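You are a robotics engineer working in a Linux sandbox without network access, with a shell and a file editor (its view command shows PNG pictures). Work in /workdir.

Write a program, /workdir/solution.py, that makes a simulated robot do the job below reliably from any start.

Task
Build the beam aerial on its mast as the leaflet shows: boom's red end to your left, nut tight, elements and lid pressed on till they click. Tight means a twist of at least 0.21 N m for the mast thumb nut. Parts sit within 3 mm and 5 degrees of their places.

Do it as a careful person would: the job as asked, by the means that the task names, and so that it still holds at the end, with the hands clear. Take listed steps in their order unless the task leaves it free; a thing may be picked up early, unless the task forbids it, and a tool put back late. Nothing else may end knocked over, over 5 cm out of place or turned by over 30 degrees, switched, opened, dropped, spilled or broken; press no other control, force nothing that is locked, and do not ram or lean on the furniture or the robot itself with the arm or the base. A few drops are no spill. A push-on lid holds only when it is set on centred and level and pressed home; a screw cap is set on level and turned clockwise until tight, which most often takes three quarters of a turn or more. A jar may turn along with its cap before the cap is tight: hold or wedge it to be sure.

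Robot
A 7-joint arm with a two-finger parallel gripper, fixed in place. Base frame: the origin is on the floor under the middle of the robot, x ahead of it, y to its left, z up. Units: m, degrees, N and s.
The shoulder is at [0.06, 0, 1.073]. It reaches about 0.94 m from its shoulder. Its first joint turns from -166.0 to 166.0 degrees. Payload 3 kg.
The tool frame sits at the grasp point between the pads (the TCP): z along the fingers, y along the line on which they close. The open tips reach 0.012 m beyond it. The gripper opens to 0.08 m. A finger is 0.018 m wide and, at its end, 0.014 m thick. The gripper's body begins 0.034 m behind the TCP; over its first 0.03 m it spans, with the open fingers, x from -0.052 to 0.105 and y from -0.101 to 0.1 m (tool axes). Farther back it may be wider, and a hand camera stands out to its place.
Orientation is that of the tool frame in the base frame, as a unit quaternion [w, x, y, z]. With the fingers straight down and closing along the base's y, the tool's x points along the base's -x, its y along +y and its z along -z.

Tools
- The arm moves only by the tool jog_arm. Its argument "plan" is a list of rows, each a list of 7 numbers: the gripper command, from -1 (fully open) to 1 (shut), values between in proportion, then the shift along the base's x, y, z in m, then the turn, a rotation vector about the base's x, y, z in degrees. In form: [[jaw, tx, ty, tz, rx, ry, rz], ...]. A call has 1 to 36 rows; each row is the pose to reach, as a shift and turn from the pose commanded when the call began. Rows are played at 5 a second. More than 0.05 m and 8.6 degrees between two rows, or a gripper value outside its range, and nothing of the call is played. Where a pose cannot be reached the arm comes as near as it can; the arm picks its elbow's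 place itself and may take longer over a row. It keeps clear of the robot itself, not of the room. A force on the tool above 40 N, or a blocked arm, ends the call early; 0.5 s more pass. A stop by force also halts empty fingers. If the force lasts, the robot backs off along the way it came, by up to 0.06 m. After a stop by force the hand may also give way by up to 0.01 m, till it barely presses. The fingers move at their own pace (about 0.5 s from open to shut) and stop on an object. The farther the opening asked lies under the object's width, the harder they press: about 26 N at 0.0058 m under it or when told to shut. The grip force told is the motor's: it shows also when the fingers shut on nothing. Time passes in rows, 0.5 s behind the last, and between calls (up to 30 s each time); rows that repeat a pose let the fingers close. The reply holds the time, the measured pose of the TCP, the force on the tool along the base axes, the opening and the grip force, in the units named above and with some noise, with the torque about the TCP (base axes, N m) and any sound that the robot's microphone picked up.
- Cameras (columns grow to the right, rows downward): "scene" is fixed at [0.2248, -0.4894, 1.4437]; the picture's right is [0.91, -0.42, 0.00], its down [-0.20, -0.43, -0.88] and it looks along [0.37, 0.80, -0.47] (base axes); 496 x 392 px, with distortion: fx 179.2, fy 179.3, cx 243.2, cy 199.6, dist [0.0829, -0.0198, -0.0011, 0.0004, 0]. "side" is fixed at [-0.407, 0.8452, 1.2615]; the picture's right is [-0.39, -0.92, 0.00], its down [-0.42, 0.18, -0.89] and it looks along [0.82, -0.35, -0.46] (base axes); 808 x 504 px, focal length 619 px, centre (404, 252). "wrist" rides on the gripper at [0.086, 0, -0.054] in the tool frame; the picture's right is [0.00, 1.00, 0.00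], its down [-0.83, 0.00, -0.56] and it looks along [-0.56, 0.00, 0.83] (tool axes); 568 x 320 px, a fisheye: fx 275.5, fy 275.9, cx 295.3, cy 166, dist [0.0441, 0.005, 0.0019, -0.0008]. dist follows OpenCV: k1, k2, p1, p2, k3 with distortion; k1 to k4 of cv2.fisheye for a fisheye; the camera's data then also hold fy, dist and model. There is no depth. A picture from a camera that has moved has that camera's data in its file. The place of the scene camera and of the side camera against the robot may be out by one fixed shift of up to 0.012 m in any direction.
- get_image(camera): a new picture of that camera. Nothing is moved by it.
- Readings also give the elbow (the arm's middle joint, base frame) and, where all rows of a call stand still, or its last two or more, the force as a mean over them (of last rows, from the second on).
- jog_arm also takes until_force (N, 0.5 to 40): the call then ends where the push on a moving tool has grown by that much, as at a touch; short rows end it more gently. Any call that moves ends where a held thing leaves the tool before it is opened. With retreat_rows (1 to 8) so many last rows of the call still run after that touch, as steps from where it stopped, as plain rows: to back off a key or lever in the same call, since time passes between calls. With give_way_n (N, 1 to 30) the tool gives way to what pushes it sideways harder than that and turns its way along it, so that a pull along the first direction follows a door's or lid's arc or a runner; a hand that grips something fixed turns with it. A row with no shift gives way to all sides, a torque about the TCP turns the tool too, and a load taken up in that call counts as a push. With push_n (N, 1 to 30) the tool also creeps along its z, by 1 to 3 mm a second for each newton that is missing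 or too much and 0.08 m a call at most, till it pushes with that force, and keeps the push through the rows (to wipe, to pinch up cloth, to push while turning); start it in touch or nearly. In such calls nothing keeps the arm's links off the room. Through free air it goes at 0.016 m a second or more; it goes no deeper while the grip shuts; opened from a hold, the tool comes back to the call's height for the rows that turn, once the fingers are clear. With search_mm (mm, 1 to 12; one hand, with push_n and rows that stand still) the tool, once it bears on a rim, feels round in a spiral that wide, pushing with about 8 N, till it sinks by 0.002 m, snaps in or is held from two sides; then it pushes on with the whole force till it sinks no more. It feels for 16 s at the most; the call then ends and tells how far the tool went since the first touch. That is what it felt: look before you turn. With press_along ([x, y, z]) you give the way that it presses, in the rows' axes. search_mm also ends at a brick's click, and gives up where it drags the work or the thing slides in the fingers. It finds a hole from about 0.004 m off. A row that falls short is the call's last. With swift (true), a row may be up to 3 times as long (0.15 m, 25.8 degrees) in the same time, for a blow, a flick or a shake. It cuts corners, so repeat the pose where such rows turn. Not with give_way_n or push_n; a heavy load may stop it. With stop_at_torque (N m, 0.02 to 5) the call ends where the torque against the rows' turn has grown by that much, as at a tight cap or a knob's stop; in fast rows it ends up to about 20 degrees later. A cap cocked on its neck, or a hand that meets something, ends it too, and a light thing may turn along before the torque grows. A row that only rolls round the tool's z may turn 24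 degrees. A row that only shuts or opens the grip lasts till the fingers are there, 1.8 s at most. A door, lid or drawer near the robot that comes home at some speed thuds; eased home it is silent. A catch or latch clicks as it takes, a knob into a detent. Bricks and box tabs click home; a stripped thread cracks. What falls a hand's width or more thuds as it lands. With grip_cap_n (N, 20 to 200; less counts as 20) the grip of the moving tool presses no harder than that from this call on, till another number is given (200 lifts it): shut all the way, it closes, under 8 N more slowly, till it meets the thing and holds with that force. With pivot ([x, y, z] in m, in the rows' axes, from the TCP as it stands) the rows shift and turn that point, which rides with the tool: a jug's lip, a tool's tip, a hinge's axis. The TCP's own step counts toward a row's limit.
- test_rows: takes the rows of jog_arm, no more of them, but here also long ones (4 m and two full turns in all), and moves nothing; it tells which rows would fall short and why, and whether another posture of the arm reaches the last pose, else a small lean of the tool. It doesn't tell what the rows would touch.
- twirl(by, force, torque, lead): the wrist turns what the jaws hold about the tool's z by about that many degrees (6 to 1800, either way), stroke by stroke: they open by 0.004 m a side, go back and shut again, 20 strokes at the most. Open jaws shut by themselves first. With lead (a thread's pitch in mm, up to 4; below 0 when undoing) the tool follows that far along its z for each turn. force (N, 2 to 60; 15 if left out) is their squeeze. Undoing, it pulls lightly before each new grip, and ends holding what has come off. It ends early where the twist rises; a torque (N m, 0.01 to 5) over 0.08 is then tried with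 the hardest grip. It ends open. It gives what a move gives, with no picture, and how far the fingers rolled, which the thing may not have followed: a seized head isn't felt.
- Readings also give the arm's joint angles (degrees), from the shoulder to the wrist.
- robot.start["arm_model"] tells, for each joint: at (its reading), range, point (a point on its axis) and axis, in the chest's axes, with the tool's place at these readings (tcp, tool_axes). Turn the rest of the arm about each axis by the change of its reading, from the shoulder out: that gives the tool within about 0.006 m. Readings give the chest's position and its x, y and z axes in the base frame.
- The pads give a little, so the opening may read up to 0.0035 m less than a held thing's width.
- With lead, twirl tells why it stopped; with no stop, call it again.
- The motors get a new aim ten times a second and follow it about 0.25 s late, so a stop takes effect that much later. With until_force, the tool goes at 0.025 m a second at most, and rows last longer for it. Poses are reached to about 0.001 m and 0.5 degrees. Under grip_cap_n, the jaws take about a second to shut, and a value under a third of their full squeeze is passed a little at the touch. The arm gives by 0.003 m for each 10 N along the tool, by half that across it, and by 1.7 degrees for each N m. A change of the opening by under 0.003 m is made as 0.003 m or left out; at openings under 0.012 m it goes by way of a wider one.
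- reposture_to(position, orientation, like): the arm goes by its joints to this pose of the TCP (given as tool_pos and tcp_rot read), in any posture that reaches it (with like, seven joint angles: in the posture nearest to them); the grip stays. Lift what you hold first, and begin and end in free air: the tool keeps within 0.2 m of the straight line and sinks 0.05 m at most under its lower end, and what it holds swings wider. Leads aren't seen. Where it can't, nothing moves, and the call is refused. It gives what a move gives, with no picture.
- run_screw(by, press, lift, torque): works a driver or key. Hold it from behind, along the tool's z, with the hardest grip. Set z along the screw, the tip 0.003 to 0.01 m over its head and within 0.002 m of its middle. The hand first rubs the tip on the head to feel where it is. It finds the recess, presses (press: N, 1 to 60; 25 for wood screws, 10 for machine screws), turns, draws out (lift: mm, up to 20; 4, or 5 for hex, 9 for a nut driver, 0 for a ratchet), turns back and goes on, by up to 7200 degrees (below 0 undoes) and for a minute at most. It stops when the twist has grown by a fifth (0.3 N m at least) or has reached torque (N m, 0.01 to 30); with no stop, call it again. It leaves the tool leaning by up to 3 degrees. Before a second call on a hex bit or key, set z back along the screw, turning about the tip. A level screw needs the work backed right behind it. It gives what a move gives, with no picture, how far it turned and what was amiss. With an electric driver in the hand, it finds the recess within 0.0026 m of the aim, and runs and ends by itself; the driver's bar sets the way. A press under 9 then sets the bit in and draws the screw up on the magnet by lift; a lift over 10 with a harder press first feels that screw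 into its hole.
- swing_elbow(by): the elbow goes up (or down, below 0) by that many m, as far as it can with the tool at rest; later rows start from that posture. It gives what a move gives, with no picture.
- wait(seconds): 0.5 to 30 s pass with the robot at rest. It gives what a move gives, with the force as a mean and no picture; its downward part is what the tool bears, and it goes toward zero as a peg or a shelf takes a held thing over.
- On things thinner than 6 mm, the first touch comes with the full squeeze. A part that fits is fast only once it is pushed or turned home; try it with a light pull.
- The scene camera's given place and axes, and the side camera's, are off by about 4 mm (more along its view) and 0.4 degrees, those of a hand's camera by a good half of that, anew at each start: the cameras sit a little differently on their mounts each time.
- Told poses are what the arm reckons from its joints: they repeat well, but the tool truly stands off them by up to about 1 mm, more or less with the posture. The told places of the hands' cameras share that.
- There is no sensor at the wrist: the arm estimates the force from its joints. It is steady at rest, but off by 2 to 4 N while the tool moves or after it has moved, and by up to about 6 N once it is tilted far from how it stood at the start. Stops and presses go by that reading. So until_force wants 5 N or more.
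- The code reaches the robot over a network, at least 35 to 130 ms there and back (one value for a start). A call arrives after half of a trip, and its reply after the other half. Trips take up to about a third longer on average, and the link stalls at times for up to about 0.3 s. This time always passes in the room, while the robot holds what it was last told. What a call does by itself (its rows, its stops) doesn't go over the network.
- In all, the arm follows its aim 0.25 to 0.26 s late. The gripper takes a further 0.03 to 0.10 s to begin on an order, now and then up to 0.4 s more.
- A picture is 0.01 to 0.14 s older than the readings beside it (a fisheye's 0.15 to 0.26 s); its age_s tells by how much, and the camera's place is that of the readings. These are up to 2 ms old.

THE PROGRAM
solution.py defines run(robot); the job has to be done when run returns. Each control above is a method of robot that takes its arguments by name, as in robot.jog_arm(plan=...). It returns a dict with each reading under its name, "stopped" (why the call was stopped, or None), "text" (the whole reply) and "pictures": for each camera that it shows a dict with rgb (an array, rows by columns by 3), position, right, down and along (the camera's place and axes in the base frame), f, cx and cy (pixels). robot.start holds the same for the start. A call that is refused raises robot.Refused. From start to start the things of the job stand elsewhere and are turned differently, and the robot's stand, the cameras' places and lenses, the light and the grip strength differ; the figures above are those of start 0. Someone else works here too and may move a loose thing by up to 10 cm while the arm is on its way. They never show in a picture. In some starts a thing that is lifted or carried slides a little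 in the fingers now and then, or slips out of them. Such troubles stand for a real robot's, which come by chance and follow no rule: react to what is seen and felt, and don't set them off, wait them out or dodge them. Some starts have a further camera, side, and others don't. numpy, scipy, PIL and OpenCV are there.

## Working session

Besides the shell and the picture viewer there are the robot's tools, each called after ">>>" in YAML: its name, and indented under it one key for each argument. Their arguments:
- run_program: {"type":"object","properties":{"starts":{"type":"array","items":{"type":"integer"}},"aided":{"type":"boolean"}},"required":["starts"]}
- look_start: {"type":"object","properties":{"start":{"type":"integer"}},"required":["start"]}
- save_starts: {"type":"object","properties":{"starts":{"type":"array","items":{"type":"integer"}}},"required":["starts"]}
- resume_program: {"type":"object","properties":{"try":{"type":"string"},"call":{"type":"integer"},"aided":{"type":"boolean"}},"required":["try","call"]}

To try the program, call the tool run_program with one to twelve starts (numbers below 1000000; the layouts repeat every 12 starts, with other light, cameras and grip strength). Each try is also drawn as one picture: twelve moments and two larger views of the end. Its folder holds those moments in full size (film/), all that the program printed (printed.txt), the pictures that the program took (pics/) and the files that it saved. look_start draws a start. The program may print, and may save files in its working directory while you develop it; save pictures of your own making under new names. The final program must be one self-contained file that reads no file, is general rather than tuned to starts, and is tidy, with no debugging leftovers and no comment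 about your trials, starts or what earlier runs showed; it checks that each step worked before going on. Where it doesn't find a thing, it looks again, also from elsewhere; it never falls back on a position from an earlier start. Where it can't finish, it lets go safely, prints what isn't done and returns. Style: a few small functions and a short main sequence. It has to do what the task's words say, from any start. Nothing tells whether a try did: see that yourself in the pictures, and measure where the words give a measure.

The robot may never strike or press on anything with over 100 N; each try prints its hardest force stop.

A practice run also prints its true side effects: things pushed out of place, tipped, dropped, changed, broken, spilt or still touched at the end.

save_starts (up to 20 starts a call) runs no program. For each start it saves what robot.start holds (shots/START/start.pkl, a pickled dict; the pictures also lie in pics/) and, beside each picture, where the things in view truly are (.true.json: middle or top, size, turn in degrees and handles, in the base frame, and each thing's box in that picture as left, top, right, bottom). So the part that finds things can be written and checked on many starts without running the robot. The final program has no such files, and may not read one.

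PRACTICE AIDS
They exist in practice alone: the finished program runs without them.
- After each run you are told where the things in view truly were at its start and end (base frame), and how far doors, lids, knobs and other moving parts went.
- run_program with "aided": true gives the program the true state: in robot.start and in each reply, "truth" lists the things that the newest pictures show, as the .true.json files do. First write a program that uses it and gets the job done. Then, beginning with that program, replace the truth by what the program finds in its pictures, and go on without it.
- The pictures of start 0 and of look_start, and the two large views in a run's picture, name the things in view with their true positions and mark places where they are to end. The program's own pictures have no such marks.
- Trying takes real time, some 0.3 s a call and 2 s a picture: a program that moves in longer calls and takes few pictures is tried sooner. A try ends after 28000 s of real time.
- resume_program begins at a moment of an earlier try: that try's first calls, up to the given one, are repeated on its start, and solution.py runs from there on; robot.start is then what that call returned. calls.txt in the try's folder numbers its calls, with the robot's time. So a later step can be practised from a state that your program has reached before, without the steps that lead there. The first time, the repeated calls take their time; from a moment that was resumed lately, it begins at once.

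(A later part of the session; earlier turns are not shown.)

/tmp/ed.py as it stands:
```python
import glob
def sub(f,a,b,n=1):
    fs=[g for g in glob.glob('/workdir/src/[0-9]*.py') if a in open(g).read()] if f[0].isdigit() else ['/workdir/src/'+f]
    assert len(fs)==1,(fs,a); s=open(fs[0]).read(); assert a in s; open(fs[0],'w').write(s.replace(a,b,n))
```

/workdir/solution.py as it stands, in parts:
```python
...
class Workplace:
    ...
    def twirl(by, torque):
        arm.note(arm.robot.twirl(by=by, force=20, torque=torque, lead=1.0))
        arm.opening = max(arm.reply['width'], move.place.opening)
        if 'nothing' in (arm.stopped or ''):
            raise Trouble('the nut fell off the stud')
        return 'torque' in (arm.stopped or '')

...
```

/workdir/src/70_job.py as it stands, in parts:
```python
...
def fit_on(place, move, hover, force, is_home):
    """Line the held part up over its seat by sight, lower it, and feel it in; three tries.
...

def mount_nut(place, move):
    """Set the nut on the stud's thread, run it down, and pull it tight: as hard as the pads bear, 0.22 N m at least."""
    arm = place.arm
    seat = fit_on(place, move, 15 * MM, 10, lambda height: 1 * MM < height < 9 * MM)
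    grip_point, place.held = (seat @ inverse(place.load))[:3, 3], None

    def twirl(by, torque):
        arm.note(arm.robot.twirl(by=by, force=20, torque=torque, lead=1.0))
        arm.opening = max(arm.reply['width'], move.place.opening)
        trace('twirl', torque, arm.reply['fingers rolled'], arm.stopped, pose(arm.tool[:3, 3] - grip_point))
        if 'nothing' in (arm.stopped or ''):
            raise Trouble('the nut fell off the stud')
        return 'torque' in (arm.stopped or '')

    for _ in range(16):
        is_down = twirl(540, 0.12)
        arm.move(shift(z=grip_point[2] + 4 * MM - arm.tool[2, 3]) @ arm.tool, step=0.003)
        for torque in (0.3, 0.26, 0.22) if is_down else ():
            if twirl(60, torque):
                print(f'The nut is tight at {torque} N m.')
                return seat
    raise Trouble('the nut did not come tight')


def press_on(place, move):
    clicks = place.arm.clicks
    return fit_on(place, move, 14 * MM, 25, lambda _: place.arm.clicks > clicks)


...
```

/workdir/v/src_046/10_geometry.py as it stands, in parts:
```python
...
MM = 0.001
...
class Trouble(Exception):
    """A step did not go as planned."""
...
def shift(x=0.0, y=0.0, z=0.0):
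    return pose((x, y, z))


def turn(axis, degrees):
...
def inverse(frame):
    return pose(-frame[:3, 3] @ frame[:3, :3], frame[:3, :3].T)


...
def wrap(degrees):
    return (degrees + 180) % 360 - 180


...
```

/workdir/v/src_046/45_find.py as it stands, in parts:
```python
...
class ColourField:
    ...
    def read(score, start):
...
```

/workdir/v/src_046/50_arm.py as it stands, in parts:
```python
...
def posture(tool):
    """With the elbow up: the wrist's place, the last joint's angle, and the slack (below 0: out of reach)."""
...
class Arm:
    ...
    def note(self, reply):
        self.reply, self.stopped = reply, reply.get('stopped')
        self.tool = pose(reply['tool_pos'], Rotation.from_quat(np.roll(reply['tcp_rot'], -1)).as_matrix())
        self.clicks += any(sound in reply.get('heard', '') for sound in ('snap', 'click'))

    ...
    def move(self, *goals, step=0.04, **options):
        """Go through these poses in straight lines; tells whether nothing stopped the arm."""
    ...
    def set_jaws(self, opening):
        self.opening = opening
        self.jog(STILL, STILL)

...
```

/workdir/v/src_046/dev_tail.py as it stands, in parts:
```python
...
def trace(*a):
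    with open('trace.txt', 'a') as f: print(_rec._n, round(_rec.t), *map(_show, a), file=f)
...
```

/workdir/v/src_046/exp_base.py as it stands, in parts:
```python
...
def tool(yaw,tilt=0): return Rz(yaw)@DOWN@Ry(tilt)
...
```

```bash
cd /workdir; cat > /tmp/nt2.py <<'EOF'
import pickle,glob,sys,numpy as np,os
np.set_printoptions(suppress=True,precision=3,linewidth=200)
def load(f):
    with open(f,'rb') as h:
        while True:
            try: yield pickle.load(h)
            except Exception: return
for run in sys.argv[1:]:
    print('==',run); first=True
    for i,(n,k,r) in enumerate(load(f'runs/{run}/log.pkl')):
        if n=='twirl':
            print(i,k['by'],k['torque'],r['fingers rolled'],'*' if r['stopped'] else ' ','t',r['t'],np.array(r['tool_pos'])*1e3,'F',r['wrist_force'],'T',r['wrist_torque'],'w',r['width'],'q7',r['joint angles'][-1])
            last=r['text']
    print(last)
EOF
python3 /tmp/nt2.py 042_start50 023_start43 023_start40 041_start28 022_start28; sed -n '/^NUT\|nut/p' src/30_models.py src/57_moves.py
```

```text
== 042_start50
112 540 0.12 540.0   t 266.7 [392.2 647.  834. ] F [-1.3, -0.8, 0.4] T [0.0, -0.1, -0.05] w 0.0428 q7 106.6
114 540 0.12 540.0   t 305.9 [391.6 646.5 833.1] F [-2.2, 0.4, 0.4] T [-0.02, -0.31, -0.04] w 0.0422 q7 105.2
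116 540 0.12 540.0   t 344.8 [392.5 646.9 833.6] F [-0.4, 0.3, 0.8] T [0.07, -0.12, -0.04] w 0.0411 q7 104.9
118 540 0.12 540.0   t 383.5 [392.4 646.8 831.8] F [-1.1, 0.1, 3.6] T [0.01, -0.18, 0.02] w 0.0411 q7 105.1
120 540 0.12 17.0 * t 404.7 [392.2 647.1 834.5] F [-0.5, 1.0, -0.4] T [0.05, -0.12, -0.14] w 0.0411 q7 -38.6
122 60 0.3 60.0   t 421.3 [392.6 647.  834. ] F [-1.7, 0.0, 0.2] T [0.15, -0.21, -0.01] w 0.0415 q7 26.5
123 60 0.26 60.0   t 435.7 [392.3 647.  834. ] F [-1.6, 1.5, 2.8] T [-0.21, -0.17, -0.03] w 0.0428 q7 80.0
124 60 0.22 60.0   t 450.1 [392.2 646.6 834.1] F [-0.7, 0.5, 1.3] T [-0.05, -0.05, 0.04] w 0.0415 q7 79.1
125 540 0.12 1.0 * t 461.3 [392.7 646.9 834.3] F [-1.4, -0.4, 0.3] T [0.12, -0.12, 0.05] w 0.0418 q7 80.7
127 60 0.3 60.0   t 476.1 [392.6 646.9 834.1] F [-1.7, -0.3, 1.1] T [0.09, -0.24, -0.02] w 0.0418 q7 80.0
128 60 0.26 60.0   t 490.2 [392.6 646.9 834.3] F [-0.4, 0.0, 0.7] T [0.16, -0.22, -0.04] w 0.0415 q7 79.2
129 60 0.22 60.0   t 504.5 [392.2 647.  834.1] F [-0.4, 1.2, 1.6] T [-0.07, -0.05, -0.02] w 0.0411 q7 78.0
130 540 0.12 1.0 * t 515.3 [392.3 646.8 834.2] F [-0.1, -1.3, -1.5] T [0.23, -0.04, -0.02] w 0.0411 q7 77.9
132 60 0.3 60.0   t 530.7 [392.6 646.9 834.1] F [-0.8, 0.7, 1.4] T [-0.02, -0.17, 0.02] w 0.0411 q7 76.9
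133 60 0.26 60.0   t 551.5 [393.4 646.5 833.6] F [-1.9, -1.0, 1.6] T [0.23, -0.21, -0.05] w 0.0411 q7 79.7
134 60 0.22 60.0   t 566.3 [393.  646.6 833.5] F [-1.1, 0.4, 1.0] T [0.15, -0.1, -0.1] w 0.0411 q7 78.7
135 540 0.12 0.0 * t 577.6 [393.3 646.5 833.4] F [-1.1, -1.9, 0.7] T [0.32, -0.17, -0.14] w 0.0411 q7 78.6
137 60 0.3 60.0   t 592.4 [392.7 646.9 833.8] F [-1.2, -2.7, 0.7] T [0.33, -0.06, -0.12] w 0.0411 q7 77.5
138 60 0.26 1.0 * t 603.9 [393.2 646.7 833.7] F [-0.8, -0.1, 0.7] T [-0.01, 0.03, -0.05] w 0.0411 q7 79.9
t: 603.9
tool_pos: [0.3932, 0.6467, 0.8337]
tcp_rot: [0.002, 0.137, 0.991, 0.0]
wrist_force: [-0.8, -0.1, 0.7]
mean force: [-0.91, -0.13, 0.68]
wrist_torque: [-0.01, 0.03, -0.05]
width: 0.0411
finger_force: 0.0
joint angles: [61.2, 48.3, 2.1, 81.3, -2.5, 50.3, 79.9]
elbow: [0.197, 0.256, 1.2219]
chest position: [0.0, -0.0001, 1.0729]
chest axes: [[1.0, 0.0, 0.0], [0.0, 1.0, 0.0], [0.0, 0.0, 1.0]]
fingers rolled: 1.0
strokes: 2
stopped: the twist at the wrist rose to the torque asked for
== 023_start43
100 540 0.12 540.0   t 224.4 [420.9 635.3 835.7] F [-0.9, -0.9, -1.0] T [0.15, -0.1, -0.03] w 0.0412 q7 33.7
102 540 0.12 540.0   t 263.0 [420.9 635.1 833.4] F [-0.9, 0.0, -0.9] T [0.12, -0.1, -0.07] w 0.0412 q7 35.7
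104 540 0.12 540.0   t 301.5 [420.6 635.2 833.2] F [0.0, -0.3, 0.3] T [0.11, 0.03, 0.01] w 0.0412 q7 37.5
106 540 0.12 540.0   t 340.3 [420.2 635.  831.8] F [-0.4, -1.5, -0.9] T [0.31, 0.08, -0.07] w 0.0412 q7 38.3
108 540 0.12 2.0 * t 352.7 [419.9 635.1 834.8] F [-0.8, -0.1, -0.5] T [0.12, 0.06, -0.07] w 0.0412 q7 46.1
110 60 0.3 2.0 * t 365.1 [419.6 635.2 834.6] F [-0.3, -0.3, -0.4] T [0.05, 0.06, -0.05] w 0.0412 q7 63.4
t: 365.1
tool_pos: [0.4196, 0.6352, 0.8346]
tcp_rot: [0.024, -0.011, 1.0, -0.003]
wrist_force: [-0.3, -0.3, -0.4]
mean force: [-0.37, -0.41, -0.24]
wrist_torque: [0.05, 0.06, -0.05]
width: 0.0412
finger_force: 0.1
joint angles: [58.9, 48.2, 2.6, 81.7, -6.1, 49.3, 63.4]
elbow: [0.2071, 0.251, 1.222]
chest position: [0.0003, 0.0, 1.073]
chest axes: [[1.0, 0.0, 0.0], [0.0, 1.0, 0.0], [0.0, 0.0, 1.0]]
fingers rolled: 2.0
strokes: 2
stopped: the twist at the wrist rose to the torque asked for
== 023_start40
99 540 0.12 540.0   t 245.1 [429.3 609.8 833.4] F [-0.2, 0.3, 0.7] T [-0.1, -0.01, -0.24] w 0.0414 q7 -37.3
101 540 0.12 540.0   t 285.5 [428.8 610.1 833.1] F [-1.1, 0.3, 0.4] T [0.01, -0.28, 0.01] w 0.0414 q7 -35.4
103 540 0.12 540.0   t 326.4 [428.9 610.6 831.2] F [-0.9, 0.2, 0.9] T [-0.08, -0.07, 0.03] w 0.0414 q7 -34.0
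105 540 0.12 520.0 * t 373.8 [429.1 610.6 833.8] F [0.2, 0.4, 0.7] T [-0.11, -0.25, -0.06] w 0.041 q7 -35.5
107 60 0.3 60.0   t 390.5 [429.  610.5 834.3] F [-1.0, -0.3, -0.2] T [-0.07, -0.21, 0.04] w 0.0407 q7 18.1
108 60 0.26 60.0   t 406.6 [429.  610.6 834.2] F [0.1, 0.4, 0.4] T [0.08, -0.13, 0.04] w 0.0422 q7 47.0
109 60 0.22 2.0 * t 419.1 [429.2 610.6 834.1] F [-0.6, -0.1, -0.9] T [-0.19, -0.08, -0.06] w 0.0403 q7 52.2
t: 419.1
tool_pos: [0.4292, 0.6106, 0.8341]
tcp_rot: [-0.031, -0.065, 0.997, -0.001]
wrist_force: [-0.6, -0.1, -0.9]
mean force: [-0.45, 0.0, -1.08]
wrist_torque: [-0.19, -0.08, -0.06]
width: 0.0403
finger_force: 0.0
joint angles: [52.8, 47.0, 7.0, 83.5, -3.1, 51.9, 52.2]
elbow: [0.2263, 0.2351, 1.2279]
chest position: [0.0001, 0.0, 1.073]
chest axes: [[1.0, 0.0, 0.0], [0.0, 1.0, 0.0], [0.0, 0.0, 1.0]]
fingers rolled: 2.0
strokes: 2
stopped: the twist at the wrist rose to the torque asked for
== 041_start28
139 540 0.12 540.0   t 314.5 [428.4 612.5 835.4] F [0.5, 0.0, -0.3] T [0.04, -0.14, 0.15] w 0.0414 q7 104.3
141 540 0.12 540.0   t 353.5 [428.5 612.3 834.1] F [1.5, 0.7, 0.2] T [-0.06, 0.03, 0.15] w 0.0414 q7 103.1
143 540 0.12 540.0   t 392.3 [428.4 612.1 833.3] F [0.7, -0.2, 1.0] T [0.03, -0.07, 0.2] w 0.0414 q7 102.4
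145 540 0.12 540.0   t 431.2 [428.2 612.1 834. ] F [2.3, 0.3, 0.7] T [-0.04, 0.04, 0.24] w 0.0414 q7 102.3
147 540 0.12 2.0 * t 452.1 [428.4 612.3 834.8] F [0.9, 0.1, 1.5] T [0.21, 0.05, 0.36] w 0.0411 q7 -51.4
149 60 0.3 60.0   t 467.6 [428.4 612.1 835.3] F [1.9, 2.4, 0.6] T [-0.27, 0.06, 0.21] w 0.0414 q7 2.0
150 60 0.26 60.0   t 475.2 [428.5 612.2 835.3] F [2.9, 0.8, 0.6] T [-0.03, 0.12, 0.24] w 0.0407 q7 56.2
151 60 0.22 2.0 * t 486.9 [428.8 612.3 835.4] F [1.3, 1.2, -0.1] T [0.04, 0.07, 0.15] w 0.0422 q7 65.5
t: 486.9
tool_pos: [0.4288, 0.6123, 0.8354]
tcp_rot: [0.008, 0.038, 0.999, 0.008]
wrist_force: [1.3, 1.2, -0.1]
mean force: [1.29, 1.25, -0.07]
wrist_torque: [0.04, 0.07, 0.15]
width: 0.0422
finger_force: 0.0
joint angles: [56.2, 45.2, 3.4, 87.1, -3.7, 46.5, 65.5]
elbow: [0.2128, 0.237, 1.237]
chest position: [0.0001, 0.0, 1.0729]
chest axes: [[1.0, 0.0, 0.0], [0.0, 1.0, 0.0], [0.0, 0.0, 1.0]]
fingers rolled: 2.0
strokes: 2
stopped: the twist at the wrist rose to the torque asked for
== 022_start28
101 1080 0.12 1080.0   t 270.0 [428.7 611.8 833.4] F [1.0, -0.5, 0.5] T [0.26, -0.07, 0.18] w 0.0422 q7 103.5
103 1080 0.12 910.0   t 330.4 [428.4 612.  832.6] F [3.0, -1.1, 0.2] T [0.06, 0.12, 0.1] w 0.0414 q7 113.2
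105 1080 0.12 185.0 * t 363.4 [428.5 611.6 834.1] F [1.3, 0.2, -0.6] T [-0.04, 0.04, 0.34] w 0.0414 q7 -32.0
106 60 0.3 2.0 * t 375.9 [428.4 611.  834.3] F [2.6, 0.2, -0.7] T [-0.11, 0.2, 0.06] w 0.0414 q7 -16.9
t: 375.9
tool_pos: [0.4284, 0.611, 0.8343]
tcp_rot: [0.011, -0.683, 0.73, 0.009]
wrist_force: [2.6, 0.2, -0.7]
mean force: [2.47, 0.15, -0.69]
wrist_torque: [-0.11, 0.2, 0.06]
width: 0.0414
finger_force: 0.1
joint angles: [42.2, 47.3, 20.5, 87.0, -19.3, 47.7, -16.9]
elbow: [0.2521, 0.2129, 1.23]
chest position: [0.0001, 0.0, 1.0729]
chest axes: [[1.0, 0.0, 0.0], [0.0, 1.0, 0.0], [0.0, 0.0, 1.0]]
fingers rolled: 2.0
strokes: 2
stopped: the twist at the wrist rose to the torque asked for
def nut_shape():
    nut = Thing('nut', nut_shape(), tumbles, 0, boom, (0, 0, 15), sink=1)
    things = mast, Thing('leaflet', leaflet_shape(), symmetry=360), boom, nut, *elements.values(), lid
        choices = [grip for grip in grips(thing, 0, SEAT) if grip.area > 150 or thing.name == 'nut']
```

```bash
cd /workdir; cat runs/014*/solution.py | tail -60 | head -50; cat runs/014*/printed.txt | cut -c1-250 | head -40
```

```text
    place, troubles = Workplace(robot), 0
    restore(place) or place.survey()
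    while place.planner.todo and troubles < 3:
        try:
            checkpoint(place)
            move = place.planner.next_move()
            trace('move', move)
            carry_out(place, move)
        except (Trouble, robot.Refused) as trouble:
            print(trouble)
            trace('TROUBLE', trouble)
            troubles += 1
            get_clear(place)
            place.survey()

def run(robot):
    for tq in (0.1, 0.15, 0.21, 0.25, 0.3, 0.3, 0.35, 0.4, 0.5, 0.6, 0.8):
        r = robot.twirl(by=720 if tq == 0.1 else 90, force=20, torque=tq, lead=1.0)
        T = robot.get_image(camera='wrist')['truth']; T = T['things'] if isinstance(T, dict) else T
        print(tq, round(r['t']), r['fingers rolled'], r['strokes'], (r['stopped'] or '')[:60], r.get('heard'), [(t['yaw']) for t in T if 'nut' in t['name'] or 'boom' in t['name']])


# ---- development only: record all calls
import pickle as _pickle, traceback as _tb, os as _os, time as _time
np.set_printoptions(suppress=True, precision=1, linewidth=200)
class _Rec:
    def __init__(s, robot):
        s._r = robot; s.start = robot.start; s.Refused = robot.Refused; s._f = open('log.pkl', 'wb'); s._g = open('trace.pkl', 'wb'); s._n = 0; s.t = 0
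        _pickle.dump(('start', {}, robot.start), s._f)
    def __getattr__(s, name):
        def call(**k):
            r = getattr(s._r, name)(**k); s._n += 1; s.t = r.get('t', s.t)
            _pickle.dump((name, k, r), s._f); s._f.flush(); return r
        return call
def _show(a):
    if isinstance(a, np.ndarray) and a.shape == (4, 4):
        return f'{a[:3, 3] * 1e3}{Rotation.from_matrix(a[:3, :3]).as_rotvec(degrees=True)}'
    if isinstance(a, Move):
        lean = lambda T: round(np.degrees(np.arcsin((T @ a.grip.tool)[2, 0])))
        return f"{a.thing.name} {'MOUNT' if a.mounts else 'rest'} {a.thing.rest} lean {lean(a.thing.pose)} {lean(a.goal)} w{a.grip.width * 1e3:.0f} a{a.grip.area} open {a.pick.opening * 1e3:.0f} {a.place.opening * 1e3:.0f} cost {a.pick.cost:.1f} {a.place.cost:.1f}"
    if isinstance(a, float): return f'{a * 1e3:.1f}mm' if abs(a) < .06 else f'{a:.2f}'
    return str(a)
def trace(*a):
    with open('trace.txt', 'a') as f: print(_rec._n, round(_rec.t), *map(_show, a), file=f)
    _pickle.dump((_rec._n, a if a[0] != 'move' else ()), _rec._g); _rec._g.flush()
def checkpoint(p):
    _pickle.dump((_rec._n, p.bench, p.clutter, p.mount, p.cast, {n: (t.pose, t.is_loose) for n, t in p.things.items()}), open(f'state{_rec._n}.pkl', 'wb'))
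def restore(p):
    if '_STATE' not in globals(): return False
    import base64
0.1 361 312.0 4 the twist at the wrist rose to the torque asked for None [-45.0, 175.0]
0.15 373 2.0 2 the twist at the wrist rose to the torque asked for None [-45.0, 165.0]
0.21 384 0.0 2 the twist at the wrist rose to the torque asked for None [-45.0, 163.0]
0.25 396 2.0 2 the twist at the wrist rose to the torque asked for None [-45.0, 158.0]
0.3 408 1.0 2 the twist at the wrist rose to the torque asked for None [-45.0, 157.0]
0.3 422 90.0 2  None [-45.0, 155.0]
0.35 444 90.0 2  None [-45.0, 155.0]
0.4 458 90.0 2  None [-45.0, 154.0]
0.5 480 90.0 2  None [-45.0, 153.0]
0.6 495 90.0 2  None [-45.0, 153.0]
0.8 516 90.0 2  None [-45.0, 152.0]
```

```bash
cd /workdir; cat > /tmp/nutexp.py <<'EOF'
import numpy as np
def nut(robot):
    T = robot.get_image(camera='wrist')['truth']; T = T['things'] if isinstance(T, dict) else T
    return [(t['yaw']) for t in T if 'nut' in t['name']]
def jog(robot, jaw, rz=0, dz=0, n=1, still=1, **k):
    rows = [[jaw, 0, 0, dz * (i + 1) / n, 0, 0, rz * (i + 1) / n] for i in range(n)]
    return robot.jog_arm(plan=rows + [rows[-1]] * still, **k)
def run(robot):
    T = robot.get_image(camera='wrist')['truth']; T = T['things'] if isinstance(T, dict) else T
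    print([t for t in T if 'nut' in t['name']], robot.start['tool_pos'], robot.start['joint angles'])
    for tq in (0.12, 0.3, 0.26, 0.22):
        r = robot.twirl(by=60, force=20, torque=tq, lead=1.0)
        print(tq, r['fingers rolled'], bool(r['stopped']), nut(robot), r['tool_pos'])
    for dz in (0, -0.003, -0.002):
        jog(robot, 0, dz=dz)
        for rep in range(3):
            jog(robot, 0, rz=40, n=8)
            a = jog(robot, 0, rz=-15, n=6)
            b = jog(robot, 1)
            c = jog(robot, 1, rz=-25, n=10)
            d = jog(robot, 0)
            print('z', c['tool_pos'][2], 'Tz', [x['wrist_torque'][2] for x in (a, b, c, d)], 'grip', c['finger_force'], c['width'], 'F', c['wrist_force'], nut(robot))
EOF
cp /tmp/nutexp.py solution.py
```

```text
(no output)
```

>>> resume_program:
  try: "042_start50"
  call: 121
  aided: true

```text
start 50: the program ran to its end; ended at 549 s after 66 calls; force stops 0; side effects: none; picture: runs/047_start50/film.png
truly, at the start (base frame, m): aerial boom middle [0.211, 0.464, 0.747], turned -43.0 degrees; mast thumb nut middle [0.589, 0.503, 0.747], turned -138.0 degrees; white reflector element middle [0.343, 0.484, 0.753], turned -49.0 degrees; black dipole element middle [0.244, 0.607, 0.757], turned -42.0 degrees; red director element middle [0.461, 0.324, 0.75], turned 53.0 degrees; orange director element middle [0.088, 0.728, 0.75], turned 13.0 degrees; yellow director element middle [0.363, 0.586, 0.753], turned -52.0 degrees; green director element middle [0.248, 0.735, 0.75], turned -13.0 degrees; blue director element middle [0.471, 0.437, 0.75], turned -148.0 degrees; purple director element middle [0.268, 0.56, 0.753], turned -52.0 degrees; dipole lid middle [0.154,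 0.778, 0.746], turned -152.0 degrees; blue test lead middle [0.013, 0.777, 0.743]
truly, at the end (base frame, m): aerial boom middle [0.39, 0.649, 0.807], turned -44.0 degrees; mast thumb nut middle [0.392, 0.647, 0.822], turned -50.0 degrees; white reflector element middle [0.343, 0.484, 0.753], turned -49.0 degrees; black dipole element middle [0.196, 0.607, 0.757], turned -32.0 degrees; red director element middle [0.461, 0.324, 0.75], turned 53.0 degrees; orange director element middle [0.088, 0.728, 0.75], turned 13.0 degrees; yellow director element middle [0.363, 0.586, 0.753], turned -52.0 degrees; green director element middle [0.179, 0.662, 0.75], turned 164.0 degrees; blue director element middle [0.471, 0.437, 0.75], turned -148.0 degrees; purple director element middle [0.268, 0.56, 0.753], turned -52.0 degrees; dipole lid middle [0.154, 0.778, 0.746], turned -152.0 degrees; beam aerial leaflet middle [0.492, 0.791, 0.873], turned -29.0 degrees; blue test plug middle [0.116, 0.843, 0.746], turned -45.0 degrees; alcohol bottle middle [0.629, 0.346, 0.789], turned -35.0 degrees; blue test plug middle [0.08, 0.88, 0.746], turned -45.0 degrees; flux jar middle [0.569, 0.286, 0.764], turned -35.0 degrees
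[{'name': 'mast thumb nut', 'centre': [0.392, 0.647, 0.822], 'size': [0.028, 0.027, 0.014], 'yaw': -31.0, 'tilt': 0, 'foot_top_z': [0.815, 0.829]}] [0.3923, 0.6471, 0.8344] [43.8, 50.8, 24.6, 82.2, -24.3, 50.9, -38.6]
0.12 0.0 True [-31.0] [0.3924, 0.6471, 0.8341]
0.3 60.0 False [-44.0] [0.3928, 0.6471, 0.8339]
0.26 60.0 False [-45.0] [0.3928, 0.6469, 0.8342]
0.22 60.0 False [-46.0] [0.3932, 0.6466, 0.8348]
z 0.8351 Tz [-0.03, 0.02, 0.17, -0.06] grip 28.1 0.0258 F [-1.6, -0.1, 2.5] [-47.0]
z 0.8351 Tz [-0.07, -0.04, 0.12, -0.1] grip 28.1 0.0258 F [-0.2, 2.7, 1.5] [-47.0]
z 0.8351 Tz [-0.07, 0.01, 0.1, -0.09] grip 27.9 0.0258 F [-1.2, -0.5, 1.4] [-48.0]
z 0.8321 Tz [-0.11, -0.06, -0.03, -0.08] grip 27.9 0.0262 F [-0.9, 2.7, 1.4] [-48.0]
z 0.8314 Tz [0.01, 0.09, 0.05, -0.03] grip 28.1 0.0262 F [-1.2, 0.5, 3.1] [-49.0]
z 0.8317 Tz [-0.04, 0.07, 0.05, -0.08] grip 28.2 0.0262 F [-1.1, 0.4, 1.6] [-49.0]
z 0.8302 Tz [-0.02, -0.12, -0.06, -0.09] grip 28.3 0.0262 F [-1.4, 1.6, 0.6] [-50.0]
z 0.8297 Tz [-0.09, 0.01, -0.04, 0.01] grip 27.8 0.0262 F [1.9, 1.1, 0.2] [-50.0]
z 0.8296 Tz [-0.01, -0.11, -0.2, -0.07] grip 27.9 0.0262 F [-0.4, 1.0, 2.6] [-50.0]
```

```bash
cd /workdir; cat > /tmp/nutexp.py <<'EOF'
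import numpy as np
def nut(robot):
    T = robot.get_image(camera='wrist')['truth']; T = T['things'] if isinstance(T, dict) else T
    return [(t['yaw']) for t in T if 'nut' in t['name']]
def jog(robot, jaw, rz=0, dz=0, n=1, still=0, **k):
    rows = [[jaw, 0, 0, dz * (i + 1) / n, 0, 0, rz * (i + 1) / n] for i in range(n)]
    return robot.jog_arm(plan=rows + [rows[-1]] * still, **k)
def q7(r): return r['joint angles'][-1]
def stroke(robot, jaw, by, n, **k):
    a = jog(robot, 0, rz=by + 6, n=8)
    a = jog(robot, 0, rz=-6, n=3)
    b = jog(robot, jaw)
    c = jog(robot, jaw, rz=-by, n=n, **k)
    d = jog(robot, 0)
    went = q7(c) - q7(b)
    jog(robot, 0, rz=-(by - abs(went)), n=8)
    return c, went, c['wrist_torque'][2] - (b['wrist_torque'][2] + d['wrist_torque'][2]) / 2
def run(robot):
    print('start', nut(robot))
    for jaw in (0, 1):
        for tq in ((0.04, 0.06, 0.08, 0.1, 0.13, 0.16) if jaw == 0 else (0.1, 0.13, 0.16, 0.19, 0.22, 0.25, 0.28, 0.31, 0.35, 0.4)):
            c, went, T = stroke(robot, jaw, 30, 30, stop_at_torque=tq)
            print(jaw, tq, bool(c['stopped']), round(went, 1), round(T, 2), nut(robot) if jaw else '')
    for n in (10, 5, 3, 3):
        c, went, T = stroke(robot, 1, 60, n)
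        print('fast', n, round(went, 1), round(T, 2), nut(robot))
EOF
cp /tmp/nutexp.py solution.py
```

```text
(no output)
```

>>> resume_program:
  try: "042_start50"
  call: 121
  aided: true

```text
start 50: the program ran to its end; ended at 612 s after 135 calls; force stops 0; side effects: none; picture: runs/048_start50/film.png
truly, at the start (base frame, m): aerial boom middle [0.211, 0.464, 0.747], turned -43.0 degrees; mast thumb nut middle [0.589, 0.503, 0.747], turned -138.0 degrees; white reflector element middle [0.343, 0.484, 0.753], turned -49.0 degrees; black dipole element middle [0.244, 0.607, 0.757], turned -42.0 degrees; red director element middle [0.461, 0.324, 0.75], turned 53.0 degrees; orange director element middle [0.088, 0.728, 0.75], turned 13.0 degrees; yellow director element middle [0.363, 0.586, 0.753], turned -52.0 degrees; green director element middle [0.248, 0.735, 0.75], turned -13.0 degrees; blue director element middle [0.471, 0.437, 0.75], turned -148.0 degrees; purple director element middle [0.268, 0.56, 0.753], turned -52.0 degrees; dipole lid middle [0.154, 0.778, 0.746], turned -152.0 degrees; blue test lead middle [0.013, 0.777, 0.743]
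truly, at the end (base frame, m): aerial boom middle [0.39, 0.649, 0.807], turned -44.0 degrees; mast thumb nut middle [0.392, 0.647, 0.822], turned -59.0 degrees; white reflector element middle [0.343, 0.484, 0.753], turned -49.0 degrees; black dipole element middle [0.196, 0.607, 0.757], turned -32.0 degrees; red director element middle [0.461, 0.324, 0.75], turned 53.0 degrees; orange director element middle [0.088, 0.728, 0.75], turned 13.0 degrees; yellow director element middle [0.363, 0.586, 0.753], turned -52.0 degrees; green director element middle [0.179, 0.662, 0.75], turned 164.0 degrees; blue director element middle [0.471, 0.437, 0.75], turned -148.0 degrees; purple director element middle [0.268, 0.56, 0.753], turned -52.0 degrees; dipole lid middle [0.154, 0.778, 0.746], turned -152.0 degrees; beam aerial leaflet middle [0.492, 0.791, 0.873], turned -29.0 degrees; blue test plug middle [0.116, 0.843, 0.746], turned -45.0 degrees; alcohol bottle middle [0.629, 0.346, 0.789], turned -35.0 degrees; blue test plug middle [0.08, 0.88, 0.746], turned -45.0 degrees; flux jar middle [0.569, 0.286, 0.764], turned -35.0 degrees
start [-31.0]
0 0.04 True 2.7 0.03 
0 0.06 True 1.6 0.04 
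0 0.08 False 28.0 -0.01 
0 0.1 False 27.9 0.01 
0 0.13 False 27.7 -0.04 
0 0.16 False 27.9 -0.11 
1 0.1 True 0.1 -0.03 [-31.0]
1 0.13 True 4.4 -0.16 [-35.0]
1 0.16 True 0.6 -0.14 [-37.0]
1 0.19 True 0.5 0.01 [-38.0]
1 0.22 True 3.7 -0.04 [-43.0]
1 0.25 True 0.2 0.04 [-43.0]
1 0.28 True 6.3 -0.03 [-50.0]
1 0.31 True 5.6 0.0 [-51.0]
1 0.35 True 5.7 0.01 [-51.0]
1 0.4 True 5.8 0.04 [-52.0]
fast 10 55.4 0.17 [-57.0]
fast 5 55.5 0.14 [-57.0]
fast 3 55.7 -0.09 [-58.0]
fast 3 56.2 -0.12 [-59.0]
```

```bash
cd /workdir; cat > /tmp/nt3.py <<'EOF'
import pickle,glob,sys,numpy as np,os
def load(f):
    with open(f,'rb') as h:
        while True:
            try: yield pickle.load(h)
            except Exception: return
Q=[]
for f in sorted(glob.glob('runs/0[24][2-3]*/log.pkl')):
    prev=None; first=None
    for n,k,r in load(f):
        if n=='start': rng=[j['range'] for j in r['arm_model']['joints']][-1] if 'joints' in r['arm_model'] else r['arm_model']
        if n=='twirl' and k['by']>0:
            if first is None: first=prev['joint angles'][-1]
            if k['torque']==0.12 and r['stopped']: Q.append((first,r['joint angles'][-1]))
        prev=r if 'joint angles' in r else prev
print(rng); Q=np.array(Q); print(np.round(Q[np.argsort(Q[:,1])]).astype(int).tolist())
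EOF
python3 /tmp/nt3.py; cat src/x_square.py; grep -n "stop_at_torque" -r src/*.py | head
```

```text
{'at': [63.77, -26.16, 35.82, 143.35, 17.43, 59.55, 87.67], 'range': [[-164.0, 164.0], [-99.0, 99.0], [-164.0, 164.0], [6.0, 174.0], [-164.0, 164.0], [-33.0, 179.0], [-209.0, 119.0]], 'point': [[0.06, 0.0, 0.0], [0.06, 0.0, 0.0], [-0.0016, -0.125, 0.2836], [-0.0183, -0.0498, 0.3131], [-0.028, 0.3219, 0.1864], [-0.028, 0.3219, 0.1864], [-0.0245, 0.4098, 0.0794]], 'axis': [[0.0, 0.0, 1.0], [-0.8971, 0.4419, 0.0], [-0.1948, -0.3955, 0.8976], [-0.9595, -0.113, -0.258], [0.0348, 0.8614, -0.5067], [-0.9992, 0.0405, 0.0002], [-0.0002, 0.0002, -1.0]], 'slides': [False, False, False, False, False, False, False], 'tcp': [-0.0245, 0.4098, -0.0206], 'tool_axes': [[-1.0, -0.0002, 0.0002], [-0.0002, 1.0, 0.0002], [-0.0002, 0.0002, -1.0]]}
[[-38, -95], [-38, -75], [-35, -69], [-71, -62], [-48, -49], [-58, -47], [-45, -41], [-54, -39], [-58, -38], [-45, -38], [-43, -37], [-58, -36], [-43, -36], [-41, -34], [-35, -32], [-60, -32], [-29, -32], [-43, -30], [-40, -28], [-59, -27], [-45, -26], [-46, -24], [-37, -23], [37, -23], [36, -21], [-39, -18], [-31, -16], [36, -5], [46, 1], [-59, 45], [29, 46], [-66, 49], [-60, 50], [-69, 57], [48, 68], [-54, 78], [-54, 79], [-54, 81]]

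class _Done(BaseException): pass
def _measure(place, move, tag):
    boom = move.thing; views = []
    for x in (-90, 90):
        place.travel(within_reach(shift(z=0.07) @ boom.pose @ shift(x * MM) @ move.grip.tool)); views.append(place.picture())
    f = fit(boom.shape, boom.pose, views, place.items(), FLAT, reach=14)
    f = fit(boom.shape, f, views, place.items(), FLAT, reach=4)
    y = heading(f[:3, 0]); print(tag, round(y - round(y / 45) * 45, 2), 'mast', round(heading(boom.pose[:3, 0]) - round(y / 45) * 45, 2), round(edge_support(boom.shape, f, views)[0], 2))
_square = square_boom
def square_boom(place, move):
    _measure(place, move, 'released')
    _square(place, move)
    _measure(place, move, 'pinched')
    raise _Done
_run0 = run
def run(robot):
    try: _run0(robot)
    except _Done: pass
```

```bash
cd /workdir; cat > /tmp/e49.py <<'EOF'
exec(open('/tmp/ed.py').read())
s=open('src/70_job.py').read()
a=s.index('def mount_nut'); b=s.index('def press_on')
new='''def pull_tight(arm, torque):
    """One slow stroke of the wrist with the jaws shut on the nut; tells whether the twist rose to that torque."""
    opening = arm.opening
    if posture(arm.tool)[1] > -45:
        arm.move(turn_about(arm.tool, 36))
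    arm.set_jaws(0.0)
    arm.jog(*((0, 0, 0, 0, 0, -degrees) for degrees in range(1, 37)), stop_at_torque=torque)
    is_tight = 'torque' in (arm.stopped or '')
    trace('pull', torque, arm.stopped, arm.reply['finger_force'], arm.reply['joint angles'][-1], arm.reply.get('heard'))
    arm.set_jaws(opening)
    return is_tight


def mount_nut(place, move):
    """Set the nut on the stud's thread, run it down, and pull it tight: as hard as the pads bear, 0.26 N m at least."""
    arm = place.arm
    seat = fit_on(place, move, 15 * MM, 10, lambda height: 1 * MM < height < 9 * MM)
    grip_height, place.held = (seat @ inverse(place.load))[2, 3], None
    for _ in range(16):
        arm.note(arm.robot.twirl(by=540, force=20, torque=0.12, lead=1.0))
        arm.opening, why = max(arm.reply['width'], move.place.opening), arm.stopped or ''
        trace('twirl', arm.reply['fingers rolled'], arm.stopped)
        if 'nothing' in why:
            raise Trouble('the nut fell off the stud')
        arm.move(shift(z=grip_height + 4 * MM - arm.tool[2, 3]) @ arm.tool, step=0.003)
        for torque in (0.35, 0.35, 0.3, 0.26) if 'torque' in why else ():
            if pull_tight(arm, torque):
                print(f'The nut is tight at {torque} N m.')
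                return seat
    raise Trouble('the nut did not come tight')


'''.replace("turn_about(arm.tool, 36)", "arm.tool @ turn('z', -36)")
open('src/70_job.py','w').write(s[:a]+new+s[b:])
EOF
python3 /tmp/e49.py
cat > src/x_nut.py <<'EOF'

class _Done(BaseException): pass
def _yaw(arm):
    T = arm.robot.get_image(camera='wrist')['truth']; T = T['things'] if isinstance(T, dict) else T
    return [t['yaw'] for t in T if 'nut' in t['name']][0]
_pull = pull_tight
def pull_tight(arm, torque):
    a = _yaw(arm); ok = _pull(arm, torque); b = _yaw(arm)
    print('pull', torque, ok, 'gain', round(wrap(a - b)))
    if ok:
        gains = []
        for _ in range(2):
            if posture(arm.tool)[1] > -45: arm.move(arm.tool @ turn('z', -60))
            o = arm.opening; arm.set_jaws(0.0); f = arm.reply['finger_force']
            arm.jog(*((0, 0, 0, 0, 0, -6 * d) for d in range(1, 11))); h = arm.reply.get('heard'); arm.set_jaws(o)
            gains.append((round(wrap(b - _yaw(arm))), h))
        print('grip', f, 'beyond', gains)
        raise _Done
    return ok
_run0 = run
def run(robot):
    try: _run0(robot)
    except _Done: pass
EOF
./build.sh src/x_nut.py
```

```text
1625 solution.py
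```

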